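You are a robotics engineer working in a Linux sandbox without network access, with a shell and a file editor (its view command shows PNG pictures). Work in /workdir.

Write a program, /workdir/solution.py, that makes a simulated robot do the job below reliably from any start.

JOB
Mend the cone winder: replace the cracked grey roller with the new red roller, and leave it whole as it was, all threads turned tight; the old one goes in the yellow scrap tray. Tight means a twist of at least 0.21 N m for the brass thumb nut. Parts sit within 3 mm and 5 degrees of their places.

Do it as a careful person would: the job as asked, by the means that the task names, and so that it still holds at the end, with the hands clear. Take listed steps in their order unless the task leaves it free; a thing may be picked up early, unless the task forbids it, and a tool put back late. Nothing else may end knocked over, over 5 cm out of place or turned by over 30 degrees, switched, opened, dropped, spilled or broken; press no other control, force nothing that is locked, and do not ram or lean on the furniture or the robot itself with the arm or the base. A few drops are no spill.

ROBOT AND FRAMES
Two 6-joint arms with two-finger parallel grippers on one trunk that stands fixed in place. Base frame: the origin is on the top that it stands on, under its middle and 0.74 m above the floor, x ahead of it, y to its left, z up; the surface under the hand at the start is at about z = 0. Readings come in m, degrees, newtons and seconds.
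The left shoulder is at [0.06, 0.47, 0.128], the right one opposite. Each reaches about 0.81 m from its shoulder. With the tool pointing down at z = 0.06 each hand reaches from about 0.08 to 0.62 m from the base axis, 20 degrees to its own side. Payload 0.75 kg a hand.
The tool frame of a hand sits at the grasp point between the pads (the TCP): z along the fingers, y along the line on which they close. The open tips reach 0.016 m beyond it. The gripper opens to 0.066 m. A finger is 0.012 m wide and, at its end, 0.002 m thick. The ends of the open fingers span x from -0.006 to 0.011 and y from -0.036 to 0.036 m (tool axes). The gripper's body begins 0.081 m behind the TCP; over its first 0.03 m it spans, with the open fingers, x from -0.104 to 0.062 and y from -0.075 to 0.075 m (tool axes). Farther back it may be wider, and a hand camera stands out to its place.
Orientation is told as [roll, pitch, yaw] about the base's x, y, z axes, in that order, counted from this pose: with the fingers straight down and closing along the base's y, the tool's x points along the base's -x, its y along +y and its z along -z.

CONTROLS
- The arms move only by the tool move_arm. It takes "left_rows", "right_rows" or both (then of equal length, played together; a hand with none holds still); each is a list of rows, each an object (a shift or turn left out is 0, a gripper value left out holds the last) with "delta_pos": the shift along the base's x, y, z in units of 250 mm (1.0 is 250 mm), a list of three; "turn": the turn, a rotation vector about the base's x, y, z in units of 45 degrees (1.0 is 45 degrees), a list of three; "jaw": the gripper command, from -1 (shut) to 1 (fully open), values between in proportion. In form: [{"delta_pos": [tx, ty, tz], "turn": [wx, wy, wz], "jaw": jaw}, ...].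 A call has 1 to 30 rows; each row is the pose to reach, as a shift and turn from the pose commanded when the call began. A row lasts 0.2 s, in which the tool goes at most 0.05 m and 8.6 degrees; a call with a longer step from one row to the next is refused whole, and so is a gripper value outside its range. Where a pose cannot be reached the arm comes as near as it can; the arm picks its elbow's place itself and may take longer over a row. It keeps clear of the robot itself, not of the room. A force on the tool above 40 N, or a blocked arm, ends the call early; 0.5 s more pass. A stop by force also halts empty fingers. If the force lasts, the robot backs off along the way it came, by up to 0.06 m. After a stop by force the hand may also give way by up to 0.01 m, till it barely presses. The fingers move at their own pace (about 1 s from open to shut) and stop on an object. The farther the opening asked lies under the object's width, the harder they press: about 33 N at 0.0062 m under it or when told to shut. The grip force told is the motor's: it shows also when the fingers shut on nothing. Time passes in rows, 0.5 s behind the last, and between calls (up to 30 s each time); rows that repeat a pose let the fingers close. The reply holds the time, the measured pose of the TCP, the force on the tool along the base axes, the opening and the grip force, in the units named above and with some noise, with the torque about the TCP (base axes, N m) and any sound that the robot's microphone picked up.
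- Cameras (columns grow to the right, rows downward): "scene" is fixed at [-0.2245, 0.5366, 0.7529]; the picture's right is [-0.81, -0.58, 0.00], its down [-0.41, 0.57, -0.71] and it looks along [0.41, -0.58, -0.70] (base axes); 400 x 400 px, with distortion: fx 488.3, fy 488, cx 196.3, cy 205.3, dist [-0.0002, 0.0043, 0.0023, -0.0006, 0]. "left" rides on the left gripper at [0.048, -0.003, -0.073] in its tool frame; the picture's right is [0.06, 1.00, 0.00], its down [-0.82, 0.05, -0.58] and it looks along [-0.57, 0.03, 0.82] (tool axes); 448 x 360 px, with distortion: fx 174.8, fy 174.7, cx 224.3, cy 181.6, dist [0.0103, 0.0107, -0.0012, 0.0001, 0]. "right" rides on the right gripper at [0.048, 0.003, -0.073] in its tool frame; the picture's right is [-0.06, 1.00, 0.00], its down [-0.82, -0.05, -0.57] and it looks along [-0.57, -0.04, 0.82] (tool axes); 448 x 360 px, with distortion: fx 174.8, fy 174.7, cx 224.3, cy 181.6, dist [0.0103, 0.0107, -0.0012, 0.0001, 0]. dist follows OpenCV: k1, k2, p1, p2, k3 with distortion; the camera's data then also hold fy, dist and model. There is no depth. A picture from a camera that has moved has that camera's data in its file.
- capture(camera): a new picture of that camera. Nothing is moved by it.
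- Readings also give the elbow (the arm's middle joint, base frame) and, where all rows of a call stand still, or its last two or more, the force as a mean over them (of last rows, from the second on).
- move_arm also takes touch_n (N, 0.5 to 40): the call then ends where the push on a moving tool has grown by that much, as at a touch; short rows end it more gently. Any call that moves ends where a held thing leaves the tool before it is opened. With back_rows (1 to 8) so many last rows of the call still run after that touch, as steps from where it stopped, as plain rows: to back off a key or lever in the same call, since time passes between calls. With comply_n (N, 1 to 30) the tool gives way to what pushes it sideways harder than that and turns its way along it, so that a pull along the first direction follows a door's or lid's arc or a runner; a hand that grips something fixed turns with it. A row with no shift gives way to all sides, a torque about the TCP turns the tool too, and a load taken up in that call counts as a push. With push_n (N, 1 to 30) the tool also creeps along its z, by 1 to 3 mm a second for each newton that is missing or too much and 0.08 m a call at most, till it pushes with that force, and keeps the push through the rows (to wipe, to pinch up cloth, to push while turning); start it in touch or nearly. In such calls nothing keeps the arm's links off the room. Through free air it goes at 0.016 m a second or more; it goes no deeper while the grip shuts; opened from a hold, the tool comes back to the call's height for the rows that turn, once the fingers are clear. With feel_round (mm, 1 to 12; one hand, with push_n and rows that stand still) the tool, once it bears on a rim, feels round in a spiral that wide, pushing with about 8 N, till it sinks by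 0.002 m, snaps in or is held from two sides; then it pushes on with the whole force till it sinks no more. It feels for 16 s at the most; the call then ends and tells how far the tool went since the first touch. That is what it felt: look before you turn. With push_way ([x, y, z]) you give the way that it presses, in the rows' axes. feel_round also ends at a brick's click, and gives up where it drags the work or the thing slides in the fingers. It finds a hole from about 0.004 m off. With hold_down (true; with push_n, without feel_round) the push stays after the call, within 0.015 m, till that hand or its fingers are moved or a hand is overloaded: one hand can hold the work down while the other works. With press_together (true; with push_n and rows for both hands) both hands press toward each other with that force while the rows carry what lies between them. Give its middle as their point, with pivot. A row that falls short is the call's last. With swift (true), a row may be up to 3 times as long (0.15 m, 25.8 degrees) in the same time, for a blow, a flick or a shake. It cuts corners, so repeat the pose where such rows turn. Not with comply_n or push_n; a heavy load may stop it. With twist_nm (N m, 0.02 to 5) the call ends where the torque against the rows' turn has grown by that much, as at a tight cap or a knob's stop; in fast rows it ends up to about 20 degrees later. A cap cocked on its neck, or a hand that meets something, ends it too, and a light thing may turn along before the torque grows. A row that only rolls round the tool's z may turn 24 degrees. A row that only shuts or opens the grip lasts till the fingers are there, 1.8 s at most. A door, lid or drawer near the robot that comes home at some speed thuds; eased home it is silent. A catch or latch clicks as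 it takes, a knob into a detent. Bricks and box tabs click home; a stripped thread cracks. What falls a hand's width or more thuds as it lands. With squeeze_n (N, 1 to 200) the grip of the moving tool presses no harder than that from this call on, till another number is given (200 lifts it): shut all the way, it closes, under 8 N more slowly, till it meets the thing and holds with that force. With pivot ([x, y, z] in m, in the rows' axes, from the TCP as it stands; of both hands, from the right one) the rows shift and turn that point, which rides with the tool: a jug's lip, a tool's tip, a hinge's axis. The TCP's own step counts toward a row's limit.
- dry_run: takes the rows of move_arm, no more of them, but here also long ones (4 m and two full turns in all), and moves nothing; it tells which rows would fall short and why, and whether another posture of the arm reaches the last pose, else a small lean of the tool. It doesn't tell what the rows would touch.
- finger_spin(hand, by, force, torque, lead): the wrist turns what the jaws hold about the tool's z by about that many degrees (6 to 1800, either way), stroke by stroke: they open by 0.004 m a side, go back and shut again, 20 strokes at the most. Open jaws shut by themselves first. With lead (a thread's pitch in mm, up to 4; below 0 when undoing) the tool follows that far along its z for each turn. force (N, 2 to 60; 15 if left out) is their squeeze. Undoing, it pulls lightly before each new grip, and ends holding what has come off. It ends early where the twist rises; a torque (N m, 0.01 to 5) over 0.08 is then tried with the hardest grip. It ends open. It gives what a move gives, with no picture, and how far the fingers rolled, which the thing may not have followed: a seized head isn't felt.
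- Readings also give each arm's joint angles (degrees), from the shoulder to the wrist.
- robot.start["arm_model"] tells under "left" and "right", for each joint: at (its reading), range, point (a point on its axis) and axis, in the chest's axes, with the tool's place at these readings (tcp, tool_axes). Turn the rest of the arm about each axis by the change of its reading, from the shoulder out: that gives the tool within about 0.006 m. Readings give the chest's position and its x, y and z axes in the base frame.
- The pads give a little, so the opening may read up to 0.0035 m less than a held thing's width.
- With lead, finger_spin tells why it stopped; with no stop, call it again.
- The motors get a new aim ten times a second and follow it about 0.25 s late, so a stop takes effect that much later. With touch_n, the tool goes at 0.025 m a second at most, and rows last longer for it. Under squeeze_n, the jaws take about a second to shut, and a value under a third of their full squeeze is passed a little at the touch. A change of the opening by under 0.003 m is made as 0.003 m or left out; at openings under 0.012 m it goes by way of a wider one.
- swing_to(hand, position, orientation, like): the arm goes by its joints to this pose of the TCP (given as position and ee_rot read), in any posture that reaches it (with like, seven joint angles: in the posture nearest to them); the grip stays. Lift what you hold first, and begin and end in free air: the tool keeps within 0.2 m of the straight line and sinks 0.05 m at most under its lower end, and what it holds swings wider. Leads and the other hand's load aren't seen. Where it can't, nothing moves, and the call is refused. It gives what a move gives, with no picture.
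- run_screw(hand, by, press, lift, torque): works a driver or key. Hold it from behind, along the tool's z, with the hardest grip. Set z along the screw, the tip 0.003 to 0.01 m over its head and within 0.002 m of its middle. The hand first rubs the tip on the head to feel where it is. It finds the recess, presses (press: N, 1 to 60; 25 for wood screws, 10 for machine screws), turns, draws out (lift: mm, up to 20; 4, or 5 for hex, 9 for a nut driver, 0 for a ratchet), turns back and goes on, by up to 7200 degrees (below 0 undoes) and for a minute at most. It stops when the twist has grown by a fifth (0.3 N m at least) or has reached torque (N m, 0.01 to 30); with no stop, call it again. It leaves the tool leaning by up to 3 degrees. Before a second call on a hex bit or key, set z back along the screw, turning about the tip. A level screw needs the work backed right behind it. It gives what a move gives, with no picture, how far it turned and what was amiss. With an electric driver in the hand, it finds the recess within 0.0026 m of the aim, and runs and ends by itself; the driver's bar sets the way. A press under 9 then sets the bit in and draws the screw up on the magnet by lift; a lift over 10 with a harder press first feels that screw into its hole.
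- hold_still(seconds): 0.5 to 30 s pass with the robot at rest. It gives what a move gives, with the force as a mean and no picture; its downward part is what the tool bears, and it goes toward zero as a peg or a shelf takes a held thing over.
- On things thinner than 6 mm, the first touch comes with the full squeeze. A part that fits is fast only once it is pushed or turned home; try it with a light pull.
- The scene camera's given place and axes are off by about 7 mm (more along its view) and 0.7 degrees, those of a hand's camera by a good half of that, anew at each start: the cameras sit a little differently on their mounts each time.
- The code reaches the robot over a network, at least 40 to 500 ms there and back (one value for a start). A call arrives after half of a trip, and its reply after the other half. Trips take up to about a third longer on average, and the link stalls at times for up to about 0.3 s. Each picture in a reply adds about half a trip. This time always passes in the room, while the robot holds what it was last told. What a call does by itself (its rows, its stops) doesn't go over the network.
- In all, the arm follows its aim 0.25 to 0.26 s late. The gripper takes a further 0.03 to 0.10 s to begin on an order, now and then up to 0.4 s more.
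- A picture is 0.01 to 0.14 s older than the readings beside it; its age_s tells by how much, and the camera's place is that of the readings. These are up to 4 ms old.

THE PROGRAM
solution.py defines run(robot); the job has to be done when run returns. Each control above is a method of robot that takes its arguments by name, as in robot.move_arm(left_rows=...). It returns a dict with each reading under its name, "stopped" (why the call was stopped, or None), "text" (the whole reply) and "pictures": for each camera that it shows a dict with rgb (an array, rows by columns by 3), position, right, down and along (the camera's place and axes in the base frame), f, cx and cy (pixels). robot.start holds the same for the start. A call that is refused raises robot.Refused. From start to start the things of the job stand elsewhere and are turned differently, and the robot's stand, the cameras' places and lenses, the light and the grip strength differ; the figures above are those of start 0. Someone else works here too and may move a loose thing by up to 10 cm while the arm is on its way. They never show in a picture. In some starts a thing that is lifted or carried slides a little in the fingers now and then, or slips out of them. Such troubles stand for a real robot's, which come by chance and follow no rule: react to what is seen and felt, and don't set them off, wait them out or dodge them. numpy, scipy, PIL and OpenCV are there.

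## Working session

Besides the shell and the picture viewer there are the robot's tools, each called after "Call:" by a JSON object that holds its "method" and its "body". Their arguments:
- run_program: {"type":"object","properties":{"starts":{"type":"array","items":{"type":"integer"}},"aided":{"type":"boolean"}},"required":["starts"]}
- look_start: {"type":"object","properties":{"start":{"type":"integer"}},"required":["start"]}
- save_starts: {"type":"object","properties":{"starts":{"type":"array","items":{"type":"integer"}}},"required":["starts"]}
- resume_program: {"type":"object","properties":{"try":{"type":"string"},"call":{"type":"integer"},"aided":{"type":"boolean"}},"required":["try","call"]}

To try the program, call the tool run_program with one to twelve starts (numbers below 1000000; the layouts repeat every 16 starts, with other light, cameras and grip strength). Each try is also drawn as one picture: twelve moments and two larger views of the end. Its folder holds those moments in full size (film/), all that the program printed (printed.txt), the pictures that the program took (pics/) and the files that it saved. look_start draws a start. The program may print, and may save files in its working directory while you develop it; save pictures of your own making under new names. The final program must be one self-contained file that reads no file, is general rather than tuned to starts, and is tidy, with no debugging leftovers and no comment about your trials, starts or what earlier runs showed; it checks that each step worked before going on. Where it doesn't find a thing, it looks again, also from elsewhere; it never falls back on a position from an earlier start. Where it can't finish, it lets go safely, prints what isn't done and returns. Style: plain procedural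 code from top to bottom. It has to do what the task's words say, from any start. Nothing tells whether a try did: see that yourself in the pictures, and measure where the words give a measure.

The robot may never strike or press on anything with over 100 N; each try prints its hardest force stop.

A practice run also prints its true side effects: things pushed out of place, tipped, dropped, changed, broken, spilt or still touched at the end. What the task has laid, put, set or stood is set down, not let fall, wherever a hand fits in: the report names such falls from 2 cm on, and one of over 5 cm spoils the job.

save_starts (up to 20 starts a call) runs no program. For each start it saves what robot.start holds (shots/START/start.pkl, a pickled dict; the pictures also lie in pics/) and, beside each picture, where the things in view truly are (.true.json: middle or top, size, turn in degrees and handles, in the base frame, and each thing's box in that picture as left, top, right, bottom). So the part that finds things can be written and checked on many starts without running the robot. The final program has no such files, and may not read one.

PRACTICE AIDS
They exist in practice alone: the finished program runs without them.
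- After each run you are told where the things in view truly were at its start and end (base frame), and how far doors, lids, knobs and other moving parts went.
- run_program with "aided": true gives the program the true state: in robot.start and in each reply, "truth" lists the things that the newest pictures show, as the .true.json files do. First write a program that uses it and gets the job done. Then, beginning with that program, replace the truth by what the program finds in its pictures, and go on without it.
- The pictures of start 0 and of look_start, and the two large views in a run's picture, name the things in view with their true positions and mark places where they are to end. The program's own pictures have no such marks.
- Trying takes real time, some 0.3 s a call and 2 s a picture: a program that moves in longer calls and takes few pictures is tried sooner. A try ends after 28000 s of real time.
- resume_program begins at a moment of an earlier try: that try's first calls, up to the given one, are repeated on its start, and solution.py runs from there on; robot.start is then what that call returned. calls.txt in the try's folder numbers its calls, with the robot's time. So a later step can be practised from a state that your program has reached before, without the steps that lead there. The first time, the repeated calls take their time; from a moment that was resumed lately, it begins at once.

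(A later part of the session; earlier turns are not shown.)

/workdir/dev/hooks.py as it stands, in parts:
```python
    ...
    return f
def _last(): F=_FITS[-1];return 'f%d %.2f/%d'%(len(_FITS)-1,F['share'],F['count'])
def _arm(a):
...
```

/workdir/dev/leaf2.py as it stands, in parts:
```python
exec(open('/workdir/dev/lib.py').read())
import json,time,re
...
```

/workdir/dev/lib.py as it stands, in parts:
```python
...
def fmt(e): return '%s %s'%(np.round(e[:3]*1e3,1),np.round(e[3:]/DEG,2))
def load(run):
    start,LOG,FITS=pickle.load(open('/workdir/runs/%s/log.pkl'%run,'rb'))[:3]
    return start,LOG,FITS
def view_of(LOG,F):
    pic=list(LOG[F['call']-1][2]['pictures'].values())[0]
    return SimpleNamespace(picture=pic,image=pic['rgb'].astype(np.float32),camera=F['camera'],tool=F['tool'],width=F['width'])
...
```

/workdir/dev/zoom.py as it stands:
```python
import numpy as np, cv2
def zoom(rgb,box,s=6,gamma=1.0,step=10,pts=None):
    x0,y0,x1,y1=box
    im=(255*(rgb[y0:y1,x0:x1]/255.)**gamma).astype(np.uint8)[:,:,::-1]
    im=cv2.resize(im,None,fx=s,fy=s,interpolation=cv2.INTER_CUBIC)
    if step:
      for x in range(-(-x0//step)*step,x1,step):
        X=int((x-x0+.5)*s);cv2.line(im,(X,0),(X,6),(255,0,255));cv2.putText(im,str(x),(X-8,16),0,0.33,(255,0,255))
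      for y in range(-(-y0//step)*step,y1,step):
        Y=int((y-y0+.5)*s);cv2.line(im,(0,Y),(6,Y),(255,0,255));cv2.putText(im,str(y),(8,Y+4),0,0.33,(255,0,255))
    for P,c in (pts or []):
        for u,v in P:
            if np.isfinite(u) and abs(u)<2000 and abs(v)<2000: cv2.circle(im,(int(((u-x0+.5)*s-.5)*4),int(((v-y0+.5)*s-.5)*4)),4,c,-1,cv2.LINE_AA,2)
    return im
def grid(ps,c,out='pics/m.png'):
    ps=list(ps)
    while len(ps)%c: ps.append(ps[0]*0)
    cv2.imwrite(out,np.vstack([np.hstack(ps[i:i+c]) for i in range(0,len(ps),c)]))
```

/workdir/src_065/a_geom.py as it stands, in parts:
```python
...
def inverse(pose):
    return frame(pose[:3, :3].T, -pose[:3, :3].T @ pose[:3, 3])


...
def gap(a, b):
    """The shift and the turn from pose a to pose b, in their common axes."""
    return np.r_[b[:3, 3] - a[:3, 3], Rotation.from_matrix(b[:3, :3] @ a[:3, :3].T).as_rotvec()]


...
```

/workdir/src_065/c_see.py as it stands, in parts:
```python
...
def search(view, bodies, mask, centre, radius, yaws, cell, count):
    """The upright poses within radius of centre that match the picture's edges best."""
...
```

```bash
cd /workdir && diff <(sed -n '/^def draw_off/,/^def check_seat/p' src_062/f_job.py) <(sed -n '/^def draw_off/,/^def check_seat/p' src/f_job.py); python3 - <<'E'
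import pickle,glob
import numpy as np
np.set_printoptions(precision=1,suppress=True)
for r in sorted(glob.glob('runs/070_*')+glob.glob('runs/062_*')):
    d=pickle.load(open(r+'/log.pkl','rb'))[4];print(r,{k:v*1e3 for k,v in d['centres'].items()})
E
awk '$1>=690 && $1<=850' runs/070_start69/trace.txt | grep -A1 -E "dip [0-9]" | grep -v "^--" | sed -E 's/look f[0-9]+ //; s/W \[[^]]*\]//' | cut -c1-150 | head -40
```

```text
5c5
<         job.centres[name] = np.clip(over_seat(arm)[:2, 3], -1.5 * MM, 1.5 * MM)
---
>         job.centres.setdefault(name, np.clip(over_seat(arm)[:2, 3], -1.2 * MM, 1.2 * MM))
44c44
<         must(is_held_well(arm), "the %s has shifted in the fingers" % name)
---
>         must(is_held_well(arm, 1.6), "the %s has shifted in the fingers" % name)
50c50,51
<         if lift_of(arm) < entry - 2.8 * MM:
---
>         askew = abs(over_seat(arm)[2, 0]) * (0.047 if name == "bar" else 0)  # one end may be caught on its stud
>         if lift_of(arm) + askew < entry - 2.8 * MM:
runs/062_start45 {'core': array([0.8, 0.8])}
runs/062_start46 {'core': array([-0.3, -0.4]), 'far nut': array([0.2, 0.2])}
runs/062_start47 {'core': array([-0.4,  0.3]), 'far nut': array([0.3, 1.1]), 'near nut': array([ 0.1, -0.4]), 'bar': array([0.8, 0.8]), 'grey roller': array([1.5, 0.3])}
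runs/062_start48 {'core': array([-0.5,  0.6]), 'far nut': array([-0.5,  0.5]), 'near nut': array([-0.8,  0.2]), 'bar': array([-0.7, -0.5]), 'grey roller': array([-0. , -0.3])}
runs/062_start49 {'core': array([-0.3,  0.7]), 'far nut': array([0.2, 0.1]), 'near nut': array([-0.6, -1.2]), 'bar': array([0.3, 0. ]), 'grey roller': array([-1.4, -0.7])}
runs/062_start50 {'core': array([0.7, 0.1]), 'far nut': array([0.6, 0.1]), 'near nut': array([ 0.1, -0.9]), 'bar': array([ 0.3, -0.8]), 'grey roller': array([ 1.1, -0.2])}
runs/062_start51 {'core': array([-0.4, -0.1]), 'far nut': array([-0.2,  0.4]), 'near nut': array([-0.6,  0.6]), 'bar': array([-0.5, -0.7]), 'grey roller': array([0.4, 0.1])}
runs/062_start52 {'core': array([ 0.2, -0.1]), 'far nut': array([-0.5, -0.1]), 'near nut': array([-0.5, -0. ]), 'bar': array([0.2, 0.3]), 'grey roller': array([ 0.5, -0.6])}
runs/062_start53 {'core': array([ 0.4, -0.2]), 'far nut': array([0.5, 0.8]), 'near nut': array([ 0. , -1.5]), 'bar': array([-0. , -0.1]), 'grey roller': array([ 0., -0.])}
runs/062_start54 {'core': array([ 0.8, -0.4]), 'far nut': array([ 0.1, -0. ]), 'near nut': array([-0.8, -0.7]), 'bar': array([ 0.4, -0.8]), 'grey roller': array([ 0.6, -0.2])}
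runs/062_start55 {'core': array([ 0.4, -0.1]), 'far nut': array([0.1, 0.5]), 'near nut': array([ 0.3, -1.5]), 'bar': array([-0.1, -0.6]), 'grey roller': array([ 0.6, -0.7])}
runs/062_start56 {'core': array([-0.3, -1.1]), 'far nut': array([0.4, 0.3]), 'near nut': array([-0.1, -1.3]), 'bar': array([ 0.2, -0.8]), 'grey roller': array([ 1.2, -0.4])}
runs/070_start65 {'core': array([ 1.2, -0.4]), 'far nut': array([0.4, 0. ]), 'near nut': array([ 0.6, -0.9]), 'bar': array([ 0.5, -1.2]), 'grey roller': array([-0.1, -0.3])}
runs/070_start66 {'core': array([0.2, 0.5]), 'far nut': array([0.3, 0.5]), 'near nut': array([-1.2, -0.6]), 'bar': array([-0.3, -1.2]), 'grey roller': array([-0.6, -0. ])}
runs/070_start67 {'core': array([0.5, 0.1]), 'far nut': array([-0.2,  0.4]), 'near nut': array([-0.4, -0.1]), 'bar': array([ 0.2, -0.9]), 'grey roller': array([ 1.2, -0.5])}
runs/070_start68 {'core': array([ 0.5, -0.2]), 'far nut': array([-0.3,  0.2])}
runs/070_start69 {'core': array([ 1., -0.]), 'far nut': array([0.5, 0.2]), 'near nut': array([-0.2, -0.3]), 'bar': array([-0.2, -0.7]), 'grey roller': array([-0.3, -0.3])}
runs/070_start70 {'core': array([ 0.7, -0.7]), 'far nut': array([0. , 0.4]), 'near nut': array([-0.2, -0.5]), 'bar': array([ 0.2, -1.2]), 'grey roller': array([ 0.3, -0.6])}
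runs/070_start71 {'core': array([ 0.3, -0.4]), 'far nut': array([-0.1,  0.4]), 'near nut': array([ 0.4, -0.4]), 'bar': array([ 0.4, -0.7]), 'grey roller': array([ 1. , -0.1])}
runs/070_start72 {'core': array([ 0.1, -0.2]), 'far nut': array([-0.1,  0.8]), 'near nut': array([-0.5, -0.5]), 'bar': array([ 0.4, -0.2]), 'grey roller': array([-0.4, -0.4])}
runs/070_start73 {'core': array([-0.4, -0.6]), 'far nut': array([0.3, 0.6]), 'near nut': array([-0.2, -0.2]), 'bar': array([-0.1,  0.3]), 'grey roller': array([-0.7, -0.7])}
runs/070_start74 {'core': array([ 1.2, -0.1]), 'far nut': array([-0.1, -0.2]), 'near nut': array([-0.3, -0.2]), 'bar': array([ 0.2, -0.6]), 'grey roller': array([ 1. , -0.5])}
runs/070_start75 {'core': array([0.4, 0.3]), 'far nut': array([0.3, 0.6]), 'near nut': array([-0.6, -0.5]), 'bar': array([0.2, 0.2]), 'grey roller': array([0.6, 0.5])}
runs/070_start76 {'core': array([ 0.2, -0.7]), 'far nut': array([-0.5,  0.3]), 'near nut': array([-0.7,  0.6]), 'bar': array([-0. , -1.1]), 'grey roller': array([0.3, 0.1])}
 700    dip 12.8 -> [8.2 -1.7 7.1 | -1.1 -0.1 -0.3] w 25.3 F [-2 -6  7] b 5.6 Tz 0.00
 701    grip True f826 0.53/126 [10.1 -0.1 0.6 | 0.3 -1.9 -0.3]
 712    dip 12.4 -> [8.7 -1.3 7.2 | -0.1 -0.9 -0.3] w 25.3 F [ -2 -11   6] b 5.5 Tz -0.01
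 713    grip True f834 0.54/130 [10.0 -0.1 0.2 | 0.3 -1.2 -0.2]
 724    dip 11.1 -> [8.7 -1.4 7.2 | -1.0 -0.5 -0.2] w 25.3 F [ -3 -12   6] b 5.9 Tz 0.01
 725    grip False f842 0.48/115 [9.9 -0.1 -0.2 | 0.2 0.1 -0.2]
 736    dip 13.3 -> [8.5 -1.5 7.3 | -0.5 -0.6 -0.3] w 25.3 F [-1 -9  7] b 5.5 Tz 0.04
 737    grip True f850 0.49/116 [10.4 -0.1 0.3 | 0.2 0.5 -0.1]
 748    dip 11.9 -> [9.4 -1.3 8.0 | -1.1 -0.6 -0.2] w 25.3 F [-2 -9  9] b 7.4 Tz -0.02
 749    grip False f858 0.49/117 [10.4 -0.1 0.3 | 0.2 0.5 -0.1]
 760    dip 11.2 -> [9.2 -1.5 8.0 | -0.5 -1.0 -0.1] w 25.3 F [-3 -9  8] b 7.1 Tz 0.01
 761    grip True f866 0.50/119 [10.0 -0.1 -0.1 | 0.3 1.3 -0.0]
 772    dip 13.0 -> [8.6 -2.0 7.4 | -0.6 -0.8 -0.3] w 25.3 F [ -3 -10   6] b 5.7 Tz -0.05
 773    grip False f874 0.43/96 [10.0 -0.1 -0.1 | 0.3 1.3 -0.0]
 784    dip 13.8 -> [8.4 -1.6 7.6 | -0.8 -0.8 -0.2] w 25.3 F [-1 -7  8] b 6.1 Tz -0.05
 785    grip False f882 0.45/101 [10.0 -0.1 -0.1 | 0.3 1.3 -0.0]
 796    dip 11.0 -> [8.8 -1.7 7.6 | -0.3 -1.1 -0.1] w 25.3 F [-1 -5 10] b 7.7 Tz 0.02
 797    grip True f890 0.48/105 [10.0 -0.1 -0.2 | 0.3 2.6 0.0]
 808    dip 11.6 -> [8.6 -1.3 7.5 | -1.0 -0.6 0.0] w 25.3 F [ -2 -11   7] b 6.8 Tz -0.02
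 809    grip False f898 0.50/112 [10.0 -0.1 -0.2 | 0.3 2.6 0.0]
 820    dip 11.5 -> [8.9 -1.4 7.7 | -1.5 -0.5 0.0] w 25.3 F [ -2 -12   7] b 7.1 Tz 0.04
 821    grip False f906 0.49/110 [10.0 -0.1 -0.2 | 0.3 2.6 0.0]
 832    dip 12.7 -> [8.6 -1.6 7.5 | -0.2 -1.3 -0.2] w 25.3 F [ 0 -4 12] b 8.5 Tz 0.02
 833    grip False f914 0.55/129 [10.0 -0.1 -0.2 | 0.3 2.6 0.0]
 844    dip 12.9 -> [8.6 -1.5 8.4 | -0.5 -0.9 -0.1] w 25.3 F [ 0 -5 10] b 7.3 Tz 0.00
 845    grip True f922 0.58/135 [10.0 -0.1 -0.7 | 0.2 5.1 0.1]
```

```bash
cd /workdir && awk '$1>=640 && $1<=705' runs/070_start69/trace.txt | sed -E 's/look f[0-9]+ //; s/W \[[^]]*\]//' | cut -c1-170; ls dev/*.py | tr '\n' ' '; cat dev/show.py 2>/dev/null | head -30
```

```text
 642    settle True [0.1 -0.1 0.9 | -0.5 0.1 -0.0]
 643    dip 9.1 -> [-0.4 -1.5 18.4 | -0.5 0.3 0.0] w 25.3 F [-2 -7  2] b 0.2 Tz 0.02
 644    0.97/315  held 0.78/186 grip [-0.1 -0.1 0.6 | -0.0 -1.9 -0.1] seat [-0.7 -1.7 18.9 | -0.5 -1.1 -0.0]
 644   pass_tip 
 645    dip -3.1 -> [-0.6 -1.4 21.5 | -0.2 -1.1 -0.1] w 25.3 F [ 0  7 -7] b -0.4 Tz 0.01
 646    0.98/317  held 0.82/195 grip [-0.1 -0.1 0.3 | 0.0 -0.9 -0.2] seat [-0.7 -1.3 21.2 | -0.1 0.0 -0.1]
 652    settle True [0.0 0.3 -0.5 | -0.0 -0.1 0.0]
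 653    dip 10.5 -> [-0.9 -1.1 12.1 | -0.7 0.6 -0.1] w 25.3 F [-1 -6  2] b 0.0 Tz 0.03
 654    grip True f794 0.59/154 [3.5 -0.1 0.6 | 0.0 -1.4 -0.2]
 654    0.96/311  held 0.59/154 grip [3.5 -0.1 0.6 | 0.0 -1.4 -0.2] seat [2.6 -1.4 12.3 | -0.7 -0.0 -0.1]
 654   pass_tip 
 654    slide True [-2.9 -0.0 -0.3 | 0.7 0.2 0.1] w 25.3 F [-1 -6  2] b 0.0 Tz 0.03
 655    grip True f798 0.58/152 [6.7 -0.1 0.7 | 0.1 -1.9 -0.2]
 655    0.87/313  held 0.58/152 grip [6.7 -0.1 0.7 | 0.1 -1.9 -0.2] seat [5.9 -1.4 12.4 | -0.6 -0.5 -0.1]
 663    settle False [-5.9 -0.8 -1.9 | -0.2 0.5 0.2]
 664    dip 11.9 -> [5.8 -1.3 7.8 | -0.4 -0.1 -0.1] w 25.3 F [-1 -2 11] b 6.9 Tz 0.00
 665    grip True f802 0.51/122 [10.2 -0.1 0.7 | 0.2 -2.8 -0.3]
 665    0.86/299  held 0.51/122 grip [10.2 -0.1 0.7 | 0.2 -2.8 -0.3] seat [9.2 -1.1 7.8 | -0.3 -1.0 -0.1]
 666    dip -4.2 -> [9.2 -1.3 11.0 | -0.1 -1.0 -0.1] w 25.3 F [-1 -1 -9] b 0.0 Tz -0.03
 667    grip True f806 0.56/134 [10.0 -0.1 0.3 | 0.2 -2.0 -0.4]
 667    0.89/324  held 0.56/134 grip [10.0 -0.1 0.3 | 0.2 -2.0 -0.4] seat [9.3 -1.4 10.6 | -0.1 -0.2 -0.2]
 675    settle False [-10.4 -1.7 -2.2 | 0.5 0.6 0.5]
 676    dip 12.3 -> [8.8 -1.4 7.6 | -1.2 -0.1 -0.4] w 25.3 F [ -3 -13   8] b 7.9 Tz -0.04
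 677    grip True f810 0.54/130 [10.9 -0.1 0.7 | 0.3 -2.6 -0.3]
 677    0.87/298  held 0.54/130 grip [10.9 -0.1 0.7 | 0.3 -2.6 -0.3] seat [9.9 -0.9 7.8 | -1.1 -0.8 -0.1]
 678    dip -4.2 -> [10.2 -0.6 12.6 | -0.7 -0.9 -0.1] w 25.3 F [ 3 11 -4] b 0.0 Tz -0.04
 679    grip True f814 0.40/93 [10.1 -0.1 -0.1 | 0.2 -1.3 -0.3]
 679    0.88/321  held 0.40/93 grip [10.1 -0.1 -0.1 | 0.2 -1.3 -0.3] seat [9.4 -0.7 12.0 | -0.7 0.5 -0.1]
 687    settle False [-10.5 -1.2 -2.0 | -0.7 1.1 0.4]
 688    dip 12.0 -> [8.7 -1.3 7.2 | -0.2 -0.7 -0.4] w 25.3 F [ 0 -6 10] b 7.4 Tz 0.00
 689    grip True f818 0.56/135 [9.9 -0.1 0.5 | 0.3 -1.5 -0.2]
 689    0.88/301  held 0.56/135 grip [9.9 -0.1 0.5 | 0.3 -1.5 -0.2] seat [8.9 -1.3 7.5 | -0.1 -0.9 -0.1]
 690    dip -4.5 -> [8.9 -1.7 10.1 | 0.0 -0.9 -0.1] w 25.3 F [  0   1 -10] b -0.8 Tz 0.04
 691    grip True f822 0.44/101 [9.8 -0.1 -0.1 | 0.2 -0.9 -0.2]
 691    0.88/319  held 0.44/101 grip [9.8 -0.1 -0.1 | 0.2 -0.9 -0.2] seat [8.7 -1.7 9.8 | -0.0 -0.4 -0.2]
 699    settle False [-9.9 -1.1 -2.8 | 0.5 0.7 0.4]
 700    dip 12.8 -> [8.2 -1.7 7.1 | -1.1 -0.1 -0.3] w 25.3 F [-2 -6  7] b 5.6 Tz 0.00
 701    grip True f826 0.53/126 [10.1 -0.1 0.6 | 0.3 -1.9 -0.3]
 701    0.88/294  held 0.53/126 grip [10.1 -0.1 0.6 | 0.3 -1.9 -0.3] seat [8.8 -1.2 7.8 | -1.1 -1.1 -0.1]
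 702    dip -4.2 -> [8.8 -1.3 11.3 | -1.0 -1.0 -0.1] w 25.3 F [ 1  5 -8] b -0.6 Tz 0.01
 703    grip True f830 0.53/126 [9.9 -0.1 -0.0 | 0.2 -1.1 -0.2]
 703    0.88/308  held 0.53/126 grip [9.9 -0.1 -0.0 | 0.2 -1.1 -0.2] seat [8.7 -1.4 10.7 | -1.1 -0.1 -0.1]
dev/an1.py dev/an2.py dev/an3.py dev/ba.py dev/ba2.py dev/ba3.py dev/bar1.py dev/bias.py dev/bias2.py dev/calls.py dev/cast.py dev/clr.py dev/common.py dev/core.py dev/crop.py dev/ed.py dev/eng.py dev/fing.py dev/fing2.py dev/grip1.py dev/grip2.py dev/hooks.py dev/hue.py dev/hue2.py dev/kfit.py dev/kin.py dev/lead.py dev/leaf1.py dev/leaf2.py dev/lib.py dev/loose1.py dev/loose2.py dev/names.py dev/nut1.py dev/nut2.py dev/off1.py dev/pic.py dev/plane.py dev/plot.py dev/pnp.py dev/push1.py dev/reach.py dev/resume.py dev/se1.py dev/sends.py dev/sf.py dev/sh1.py dev/sh2.py dev/sil.py dev/t1.py dev/t2.py dev/t3.py dev/top.py dev/tq.py dev/tq2.py dev/tq3.py dev/tq4.py dev/tq5.py dev/tq6.py dev/tray1.py dev/tray2.py dev/v1.py dev/v2.py dev/v3.py dev/v4.py dev/vis.py dev/x1.py dev/x2.py dev/x3.py dev/x4.py dev/x5.py dev/x6.py dev/zoom.py 
```

```bash
cd /workdir && cat > dev/fitpic.py <<'E'
# fitpic.py RUN fitidx... : zoomed pictures with matched edges (green good, red bad)
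exec(open('/workdir/dev/lib.py').read())
st,LOG,F=load(sys.argv[1]);ps=[]
for k in map(int,sys.argv[2:]):
    f=F[k];im=list(LOG[f['call']-1][2]['pictures'].values())[0]['rgb'][...,::-1]
    c=((f['uv'].min(0)+f['uv'].max(0))/2).astype(int);h=130;x0=int(np.clip(c[0]-90,0,448-180));y0=int(np.clip(c[1]-h,0,360-2*h));S=2.5
    z=cv2.resize(im[y0:y0+2*h,x0:x0+180],None,fx=S,fy=S,interpolation=cv2.INTER_CUBIC)
    for (u,v),m in zip(f['uv'],f['miss']): cv2.circle(z,(int((u-x0+.5)*S),int((v-y0+.5)*S)),1,(0,255,0) if abs(m)<.7 else (0,0,255),-1)
    cv2.putText(z,'f%d %.2f/%d'%(k,f['share'],f['count']),(3,14),0,0.5,(255,0,255));ps.append(z)
cv2.imwrite('/workdir/pics/m.png',np.hstack(ps))
E
python3 - <<'E'
exec(open('/workdir/dev/lib.py').read())
st,LOG,F=load('070_start69')
for k in range(789,803): print(k,F[k]['call'],F[k]['nb'],'%.2f/%d'%(F[k]['share'],F[k]['count']),fmt(gap(np.eye(4),inverse(F[k]['guess'])@F[k]['pose'])))
E
python3 dev/fitpic.py 070_start69 790 792 794 802
```

```text
789 644 17 0.97/315 [-0.2  0.   1. ] [-0.24 -0.17  0.03]
790 646 4 0.82/195 [-0.1 -0.  -0.3] [ 0.08  1.01 -0.05]
791 646 17 0.98/317 [0.1 0.2 0.9] [-0.15 -0.17 -0.01]
792 654 4 0.58/152 [3.6 0.  0.2] [ 0.01 -0.56 -0.05]
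793 654 4 0.57/137 [10.1  0.  -0.4] [ 0.04  0.28 -0.04]
794 654 4 0.59/154 [4.1 0.5 1.4] [ 3.66 -1.96  0.06]
795 654 17 0.96/311 [-0.3 -0.   0.9] [-0.21 -0.22  0.03]
796 655 4 0.55/137 [ 3.2 -0.   0.1] [ 0.08 -0.47 -0.01]
797 655 4 0.58/139 [ 6.5 -0.  -0.7] [ 0.03  0.85 -0.03]
798 655 4 0.58/152 [0.5 0.5 1.3] [ 4.22 -1.28  0.05]
799 655 17 0.87/313 [ 0. -0.  1.] [-0.23 -0.24  0.01]
800 665 4 0.53/128 [ 3.5 -0.  -0.1] [ 0.08 -0.88 -0.11]
801 665 4 0.53/127 [ 3.6 -0.  -0.1] [ 0.08 -0.83 -0.1 ]
802 665 4 0.51/122 [ 3.7  0.2 -0. ] [ 2.26 -0.8  -0.08]
```

View /workdir/pics/m.png

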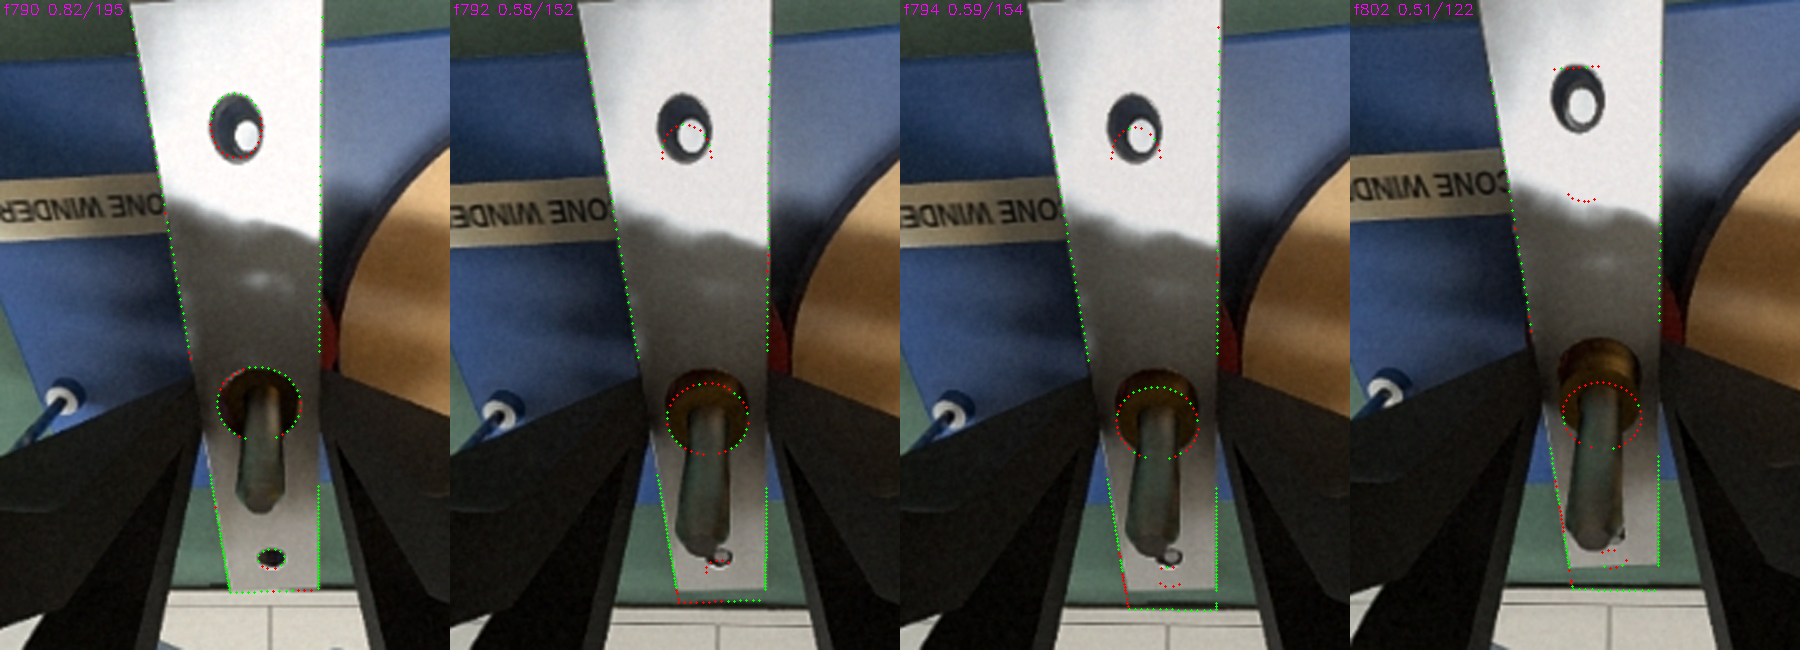

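```bash
cd /workdir && cat > dev/bar2.py <<'E'
import glob,re,sys
# bar2.py RUN lo hi : dips at the last tip
L=open('runs/%s/trace.txt'%sys.argv[1]).read().split('\n');prev='';sett=''
for l in L:
    if not l or not int(sys.argv[2])<=int(l[:4])<=int(sys.argv[3]): continue
    if 'settle' in l: sett=l.split('[')[1][:-1]
    m=re.search(r'held (\S+) grip \[(.*)\] seat \[(.*)\]',l)
    if m and re.search(r'dip \d',prev): print(l[:4],'%-30s | %s grip %-32s seat %-32s'%(sett,m[1],m[2],m[3]),prev.split('F ')[1])
    if 'grip ' not in l[:20]: prev=l
E
python3 dev/bar2.py 070_start71 780 1220; echo; python3 dev/bar2.py 070_start70 600 800; echo;  python3 dev/bar2.py 070_start76 600 700
```

```text
 784 -0.2 0.8 -0.3 | 0.4 -0.2 0.1   | 0.90/219 grip -0.2 -0.1 1.1 | 0.5 -0.4 -0.3    seat 1.5 -1.0 25.8 | -1.3 0.2 -0.2    [ -4 -13  12] b 15.4 Tz 0.00
 796 0.2 0.2 -1.3 | 0.1 0.1 0.2     | 0.85/207 grip -0.2 -0.1 0.7 | 0.6 -0.5 -0.3    seat -0.4 -1.2 17.7 | -2.0 -0.2 -0.1  [-4 -7  1] b 0.0 Tz -0.08
 804 -0.0 0.2 -1.0 | -0.1 0.1 0.0   | 0.84/204 grip -0.6 -0.1 0.8 | 0.6 3.6 -0.1     seat -0.4 -0.9 13.8 | -1.4 4.0 0.4    [ 0 -2  6] b 2.5 Tz 0.07
 811 0.1 0.0 0.3 | -0.3 0.0 0.3     | 0.77/185 grip -0.6 -0.1 0.7 | 0.7 4.0 -0.1     seat 0.7 -0.9 11.6 | -1.0 -0.3 -0.2   [-2 -9 -1] b 0.0 Tz 0.06
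 816 -0.1 0.3 0.3 | 0.7 -0.4 0.2    | 0.75/182 grip -0.5 -0.1 0.8 | 0.6 3.5 -0.1     seat 0.8 -0.8 7.5 | -1.6 -0.5 -0.2    [-2 -7 14] b 12.4 Tz 0.01
 826 0.1 0.2 -1.8 | 0.3 -0.0 0.1    | 0.75/179 grip -0.5 -0.0 1.2 | 0.6 3.0 -0.1     seat -0.1 -0.5 7.5 | -1.3 -0.6 -0.1   [-2 -9 13] b 13.1 Tz -0.01
 835 0.0 0.3 -1.3 | 0.6 -0.1 0.1    | 0.74/180 grip -0.5 -0.1 0.7 | 0.5 2.9 -0.2     seat 0.6 -1.1 7.3 | -1.7 -0.5 -0.2    [-3 -9 11] b 10.7 Tz 0.02
 843 -0.0 -0.3 -0.7 | -0.2 -0.1 0.1 | 0.81/196 grip -0.4 -0.1 1.1 | 0.4 2.3 -0.2     seat -0.4 -1.0 7.4 | -0.7 -0.4 -0.2   [-5 -9 13] b 12.9 Tz -0.01
 849 0.1 0.2 -0.1 | 0.6 -0.3 0.1    | 0.76/183 grip -0.4 -0.1 0.7 | 0.4 1.6 -0.2     seat 0.9 -0.9 7.2 | -1.6 -0.6 -0.2    [ -3 -10  12] b 12.7 Tz 0.06
 861 -0.4 0.6 -1.3 | 0.4 -0.0 0.2   | 0.81/198 grip -0.4 -0.1 1.0 | 0.3 1.2 -0.3     seat 0.3 -0.7 7.1 | -1.5 -0.6 -0.3    [-3 -5 13] b 11.0 Tz 0.00
 868 -0.1 0.1 -1.2 | 0.3 -0.1 0.2   | 0.83/202 grip -0.3 -0.1 1.0 | 0.3 0.8 -0.3     seat -0.6 -0.6 7.2 | -1.3 -0.4 -0.2   [-3 -5 14] b 11.7 Tz -0.01
 878 0.1 0.2 -1.5 | 0.3 -0.2 0.2    | 0.79/192 grip -0.3 -0.1 0.7 | 0.2 -0.1 -0.3    seat 0.1 -0.9 7.4 | -1.5 -0.5 -0.2    [-1 -2 15] b 10.6 Tz 0.01
 890 -0.1 0.5 -2.0 | 0.2 -0.1 0.1   | 0.82/198 grip -0.2 -0.1 1.3 | 0.2 -0.6 -0.3    seat 0.6 -0.7 7.5 | -1.2 -0.4 -0.2    [-4 -8 11] b 11.3 Tz 0.01
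 898 -0.2 -0.0 -1.4 | 0.4 -0.2 0.3  | 0.80/195 grip -0.2 -0.1 0.9 | 0.2 -1.5 -0.3    seat -0.2 -0.3 7.6 | -1.5 -0.6 -0.2   [ 0 -1 16] b 10.6 Tz 0.06
 910 -0.2 -0.5 0.1 | -0.5 0.1 0.2   | 0.80/194 grip -0.1 -0.1 1.1 | 0.2 -2.2 -0.3    seat 1.3 -0.4 7.2 | -0.3 -0.5 -0.2    [ -3 -10  14] b 14.2 Tz -0.02
 918 -0.1 0.2 -0.9 | 0.2 -0.1 0.1   | 0.81/196 grip -0.1 -0.1 1.1 | 0.2 -2.7 -0.3    seat -0.5 -0.4 7.2 | -1.1 -0.4 -0.3   [-3 -6 13] b 11.7 Tz 0.00
 924 0.2 -0.2 0.1 | -0.2 -0.1 0.2   | 0.83/200 grip -0.0 -0.1 1.4 | 0.2 -3.0 -0.3    seat 1.2 -0.4 7.6 | -0.5 -0.2 -0.3    [-4 -6 11] b 10.0 Tz 0.00
 936 0.3 0.2 -1.8 | 0.4 -0.1 0.1    | 0.85/209 grip -0.0 -0.1 1.5 | 0.3 -3.5 -0.3    seat -0.4 -0.4 7.7 | -1.5 -0.3 -0.3   [-2 -4 14] b 11.1 Tz 0.02
 941 -0.0 0.2 -1.4 | 0.5 -0.2 0.1   | 0.84/206 grip -0.0 -0.1 1.4 | 0.3 -4.1 -0.3    seat -0.5 -0.7 7.3 | -1.5 -0.3 -0.3   [ 0 -2 15] b 10.6 Tz 0.05
 953 -0.7 -0.9 -2.8 | -0.4 -0.0 0.2 | 0.84/204 grip 0.0 -0.1 1.4 | 0.3 -4.5 -0.3     seat 0.9 -0.6 7.4 | -0.8 -0.2 -0.3    [-3 -7 11] b 10.6 Tz 0.01
 977 0.1 -0.2 -0.6 | -0.3 0.0 0.0   | 0.91/223 grip 0.1 -0.1 1.8 | 0.6 -4.3 -0.3     seat -0.3 -0.3 25.8 | -0.3 0.1 -0.1   [-2 -8 14] b 13.1 Tz -0.01
 985 0.2 -0.0 0.4 | -0.1 -0.0 0.0   | 0.91/222 grip 0.1 -0.1 1.7 | 0.7 -4.4 -0.3     seat 0.1 -0.9 25.7 | -0.2 0.1 -0.1    [ 0 -4 16] b 12.8 Tz 0.07
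 991 0.1 -0.1 -0.9 | -0.4 0.3 0.1   | 0.90/218 grip 0.1 -0.1 1.5 | 0.8 -4.4 -0.3     seat 0.1 -1.3 25.3 | -0.1 -0.1 -0.1   [-3 -8 13] b 11.4 Tz 0.05
1003 0.1 0.3 0.9 | -0.3 0.2 0.1     | 0.90/221 grip 0.1 -0.0 1.8 | 0.9 -4.3 -0.3     seat 0.3 -1.6 25.7 | 0.1 0.1 -0.1     [-2 -8 13] b 11.7 Tz 0.02
1011 0.1 -0.3 0.2 | -0.2 0.2 -0.0   | 0.91/220 grip 0.1 -0.1 1.5 | 0.9 -4.4 -0.3     seat 0.9 -0.1 25.2 | -0.2 -0.2 0.0    [-2 -7 13] b 11.1 Tz 0.04
1016 -0.3 0.0 -0.7 | -0.4 0.4 -0.0  | 0.90/219 grip 0.1 -0.0 1.5 | 1.0 -4.4 -0.3     seat 0.6 -1.4 21.3 | -0.7 -0.0 -0.1   [-2 -4  2] b 0.0 Tz 0.04
1024 -0.2 -0.0 0.6 | 0.5 -0.1 0.1   | 0.88/214 grip 0.0 -0.0 1.4 | 1.0 -4.0 -0.2     seat 0.5 -1.0 16.9 | -0.9 0.2 0.2     [-2 -7 12] b 9.9 Tz 0.20
1036 0.5 0.2 0.1 | -0.2 -0.1 -0.0   | 0.87/210 grip -0.2 -0.0 1.6 | 1.0 -0.9 0.0     seat -0.3 -1.1 17.1 | -0.2 0.0 0.1    [-1 -5 11] b 8.1 Tz 0.12
1042 0.0 -0.1 -0.4 | -0.3 0.1 0.1   | 0.85/204 grip -0.2 0.0 1.4 | 0.9 -1.0 0.0      seat 0.9 -0.4 14.3 | -0.4 -0.5 -0.2   [1 0 3] b 0.0 Tz 0.01
1052 -0.1 -0.1 -0.7 | 0.1 0.3 0.2   | 0.84/205 grip -0.2 -0.0 1.8 | 0.8 -1.2 0.0     seat 0.8 -0.9 7.8 | -0.6 -0.5 -0.2    [-1 -4  9] b 6.5 Tz 0.00
1057 -0.1 -0.0 0.8 | -0.5 0.4 0.3   | 0.79/190 grip -0.2 -0.0 1.4 | 0.8 -1.5 0.0     seat 0.5 -0.5 7.0 | 0.2 -0.6 -0.2     [ 0 -6 14] b 10.8 Tz 0.00
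1069 -0.3 -0.5 -1.4 | -0.5 0.4 0.2  | 0.83/202 grip -0.2 -0.0 1.7 | 0.8 -1.7 -0.0    seat 0.3 -0.5 7.4 | -0.1 -0.6 -0.3    [-3 -9 10] b 10.5 Tz 0.10
1081 -0.6 -1.1 -1.0 | -0.7 0.4 0.2  | 0.78/189 grip -0.2 -0.1 1.3 | 0.7 -1.9 -0.0    seat 0.6 -0.6 7.2 | 0.3 -0.7 -0.2     [-1 -5 12] b 9.7 Tz 0.00
1093 -0.8 -0.7 -1.7 | -0.6 0.5 0.2  | 0.83/201 grip -0.1 -0.0 1.9 | 0.8 -1.6 -0.1    seat 1.3 -0.7 7.6 | 0.3 -0.3 -0.3     [-1 -3 13] b 9.2 Tz -0.01
1105 -0.3 -0.4 -0.6 | -0.2 0.1 0.1  | 0.80/195 grip -0.1 -0.1 1.5 | 0.8 -2.2 -0.2    seat 0.4 -0.4 7.2 | -0.2 -0.5 -0.3    [ 0 -5 12] b 9.2 Tz 0.00
1117 -0.6 -0.6 -1.6 | -0.5 0.2 0.2  | 0.80/195 grip -0.1 -0.1 1.6 | 0.8 -2.4 -0.2    seat -0.4 -0.5 7.6 | -0.0 -0.5 -0.3   [ 0 -1 14] b 9.2 Tz 0.02
1129 -0.6 -0.6 -0.7 | -0.9 0.5 0.2  | 0.80/194 grip -0.1 -0.0 1.5 | 0.8 -2.6 -0.2    seat 0.5 -0.4 7.4 | 0.4 -0.5 -0.3     [-1 -3  9] b 6.5 Tz -0.01
1134 0.0 -0.1 -0.7 | -0.4 0.2 0.3   | 0.79/192 grip -0.1 -0.1 1.4 | 0.8 -2.7 -0.2    seat 1.1 -0.6 7.1 | -0.2 -0.4 -0.2    [ -3 -10  13] b 13.1 Tz 0.07
1146 -0.9 -0.8 0.3 | -0.7 0.5 0.2   | 0.81/198 grip -0.1 -0.0 1.5 | 0.8 -2.9 -0.2    seat -0.5 -0.6 7.2 | 0.5 -0.5 -0.3    [ 2  1 11] b 5.3 Tz -0.02
1158 -0.5 -1.3 -0.2 | -0.9 0.4 0.2  | 0.78/189 grip -0.1 -0.0 1.4 | 0.8 -3.2 -0.2    seat 0.4 -0.6 7.2 | 0.5 -0.5 -0.2     [-1 -3 13] b 9.1 Tz 0.05
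1170 -0.5 -0.4 -1.7 | -0.4 0.2 0.2  | 0.81/199 grip -0.1 -0.1 1.6 | 0.7 -3.2 -0.3    seat -0.6 -0.6 7.2 | -0.1 -0.4 -0.2   [ 2  2 15] b 8.3 Tz 0.00
1182 -0.3 -1.1 -0.9 | -0.3 0.3 0.3  | 0.84/204 grip -0.0 -0.0 1.9 | 0.7 -3.1 -0.3    seat 1.1 -0.7 7.6 | -0.1 -0.1 -0.3    [-2 -5  9] b 7.5 Tz -0.04
1192 0.1 -0.0 -0.6 | -0.4 0.2 0.2   | 0.79/194 grip -0.1 -0.1 1.7 | 0.6 -3.4 -0.3    seat 0.1 -0.6 7.5 | 0.1 -0.4 -0.3     [-1 -1 14] b 9.6 Tz 0.00
1204 -0.8 -0.7 -1.7 | -0.5 0.4 0.2  | 0.81/199 grip -0.1 -0.1 1.5 | 0.6 -3.4 -0.3    seat -0.4 -1.0 7.1 | 0.1 -0.5 -0.3    [ 0 -3 11] b 7.5 Tz 0.02
1216 -0.7 -2.0 -2.4 | -0.6 0.3 0.2  | 0.86/210 grip -0.0 -0.0 1.8 | 0.6 -3.5 -0.4    seat 0.5 -0.7 7.3 | -0.1 -0.3 -0.3    [ 1  2 13] b 6.7 Tz 0.00

 614 -0.3 -0.3 -0.6 | -0.1 0.2 -0.1 | 0.73/180 grip 0.3 -0.6 0.4 | -0.6 0.3 -0.3     seat -0.2 -2.2 25.0 | -0.9 0.1 -0.0   [ -3 -16   9] b 11.5 Tz -0.03
 626 -0.2 -0.1 -0.3 | 0.4 -0.0 0.1  | 0.72/177 grip 0.3 -0.6 0.3 | -0.6 0.2 -0.3     seat -0.0 -1.6 25.0 | -1.0 0.5 -0.1   [ -3 -11   7] b 8.4 Tz -0.03
 638 -0.2 0.4 -2.1 | 0.3 -0.1 0.1   | 0.76/186 grip 0.3 -0.6 0.4 | -0.6 0.1 -0.4     seat 0.1 -2.6 25.2 | -1.5 0.5 -0.0    [ -3 -17   9] b 12.4 Tz 0.01
 650 0.2 0.1 -0.7 | -0.3 0.0 0.0    | 0.72/179 grip 0.3 -0.7 0.4 | -0.7 0.1 -0.4     seat 0.4 -2.1 24.7 | -0.5 0.2 -0.1    [-3 -9 10] b 9.1 Tz -0.01
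 662 -0.2 0.3 -1.7 | -0.0 0.0 0.0   | 0.74/181 grip 0.3 -0.7 0.3 | -0.7 0.1 -0.4     seat 1.4 -1.9 25.0 | -1.1 0.4 0.1     [ -2 -14   7] b 9.4 Tz -0.01
 671 -0.1 0.3 -0.9 | 0.7 -0.2 -0.2  | 0.70/175 grip 0.4 -0.6 0.8 | -0.7 -0.8 -0.3    seat -0.0 -2.0 20.9 | -2.1 0.1 0.4    [-2 -7  1] b 0.0 Tz -0.01
 680 -0.3 0.0 -0.4 | 0.5 -0.1 -0.1  | 0.77/189 grip 0.5 -0.5 1.7 | -0.6 -1.4 -0.3    seat -0.2 -1.7 14.1 | -1.4 0.8 -0.1   [-2 -6  3] b 0.0 Tz -0.02
 687 -0.0 0.2 -1.4 | 0.3 -0.0 0.1   | 0.75/187 grip 0.5 -0.5 0.6 | -0.6 -2.3 -0.4    seat -0.3 -1.8 6.9 | -0.9 -0.4 -0.2   [-3 -8 12] b 10.3 Tz -0.05
 692 0.2 -0.1 -1.1 | -0.1 0.3 0.0   | 0.78/193 grip 0.6 -0.5 0.7 | -0.6 -3.9 -0.4    seat -0.0 -1.7 7.0 | -0.6 -0.3 -0.1   [ -2 -14   9] b 10.5 Tz -0.04
 699 0.0 0.2 -1.5 | 0.2 0.0 0.1     | 0.77/189 grip 0.6 -0.5 0.7 | -0.6 -4.5 -0.4    seat -0.3 -1.7 7.0 | -1.1 -0.4 -0.2   [ -4 -10  10] b 9.7 Tz -0.02
 705 0.1 0.0 -0.2 | 0.8 -0.1 0.1    | 0.80/195 grip 0.7 -0.5 0.7 | -0.6 -5.7 -0.4    seat 0.2 -1.5 6.7 | -1.3 -0.5 -0.2    [ -2 -10   8] b 8.6 Tz -0.06
 717 1.0 -0.3 -1.4 | 0.6 -0.2 -0.0  | 0.57/143 grip 0.5 -0.4 0.7 | -0.6 -3.6 -0.1    seat -0.4 -1.3 3.9 | -1.8 3.3 0.3     [ -2 -12   3] b 3.5 Tz -0.07
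 729 0.4 0.2 -1.1 | 0.2 -0.1 0.2    | 0.79/197 grip 0.6 -0.5 1.0 | -0.6 -4.0 -0.4    seat 0.6 -1.5 7.0 | -0.8 -0.2 -0.2    [ -3 -10   9] b 8.9 Tz 0.00
 741 -0.1 0.6 -1.5 | 0.4 -0.0 -0.1  | 0.77/189 grip 0.6 -0.5 0.9 | -0.6 -4.9 -0.3    seat -0.6 -1.5 6.8 | -1.2 -0.4 -0.2   [ -3 -12  10] b 10.8 Tz -0.08
 753 0.7 0.4 -0.4 | 0.1 -0.0 0.1    | 0.80/200 grip 0.7 -0.5 1.0 | -0.4 -5.8 -0.4    seat 0.8 -1.5 6.7 | -0.7 -0.2 -0.2    [ -4 -11   9] b 9.4 Tz -0.01
 765 1.2 0.2 0.2 | -0.0 -0.0 0.1    | 0.62/151 grip 0.7 -0.4 0.9 | -0.4 -6.1 -0.2    seat 0.1 -1.2 2.4 | -1.2 0.6 -0.0     [-2 -2  5] b 0.0 Tz 0.01

 639 -0.6 -0.8 -0.5 | -0.5 -0.0 0.1 | 0.84/218 grip 1.2 -0.4 -1.0 | -0.3 -0.7 -0.1   seat -0.3 -1.2 17.7 | -0.8 -0.1 -0.2  [-2 -2  2] b 0.0 Tz 0.03
 651 0.8 -0.0 0.2 | 0.2 -0.3 0.0    | 0.78/202 grip 1.3 -0.4 -1.0 | -0.3 -0.1 -0.2   seat 0.9 -1.4 10.1 | -1.1 0.4 -0.2    [-1 -7  1] b 0.0 Tz 0.10
 663 0.3 -0.3 0.7 | 0.2 -0.1 -0.1   | 0.59/149 grip 1.4 -0.5 -0.2 | -0.4 2.7 -0.3    seat 0.6 -1.2 4.1 | -1.0 2.8 -0.2     [ -2 -11   4] b 3.7 Tz 0.01
 670 -0.3 -0.1 0.3 | 0.0 0.1 0.1    | 0.70/184 grip 0.7 -0.4 -0.3 | -0.3 4.3 -0.1    seat 0.3 -1.2 7.8 | -0.1 -0.1 -0.0    [ -2 -14   6] b 6.4 Tz 0.04
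 679 -0.2 0.2 -0.1 | -0.4 0.0 -0.0  | 0.75/194 grip 0.3 -0.5 -0.6 | -0.2 8.4 -0.1    seat -0.4 -1.3 3.7 | -0.1 4.0 0.0     [1 0 8] b 2.3 Tz 0.01
 691 -0.1 -0.3 0.1 | 0.2 -0.1 0.0   | 0.71/182 grip 0.4 -0.5 -0.4 | -0.2 8.8 -0.1    seat -0.0 -1.0 7.7 | -0.6 -0.1 0.1    [ -4 -16   7] b 8.5 Tz 0.04
```

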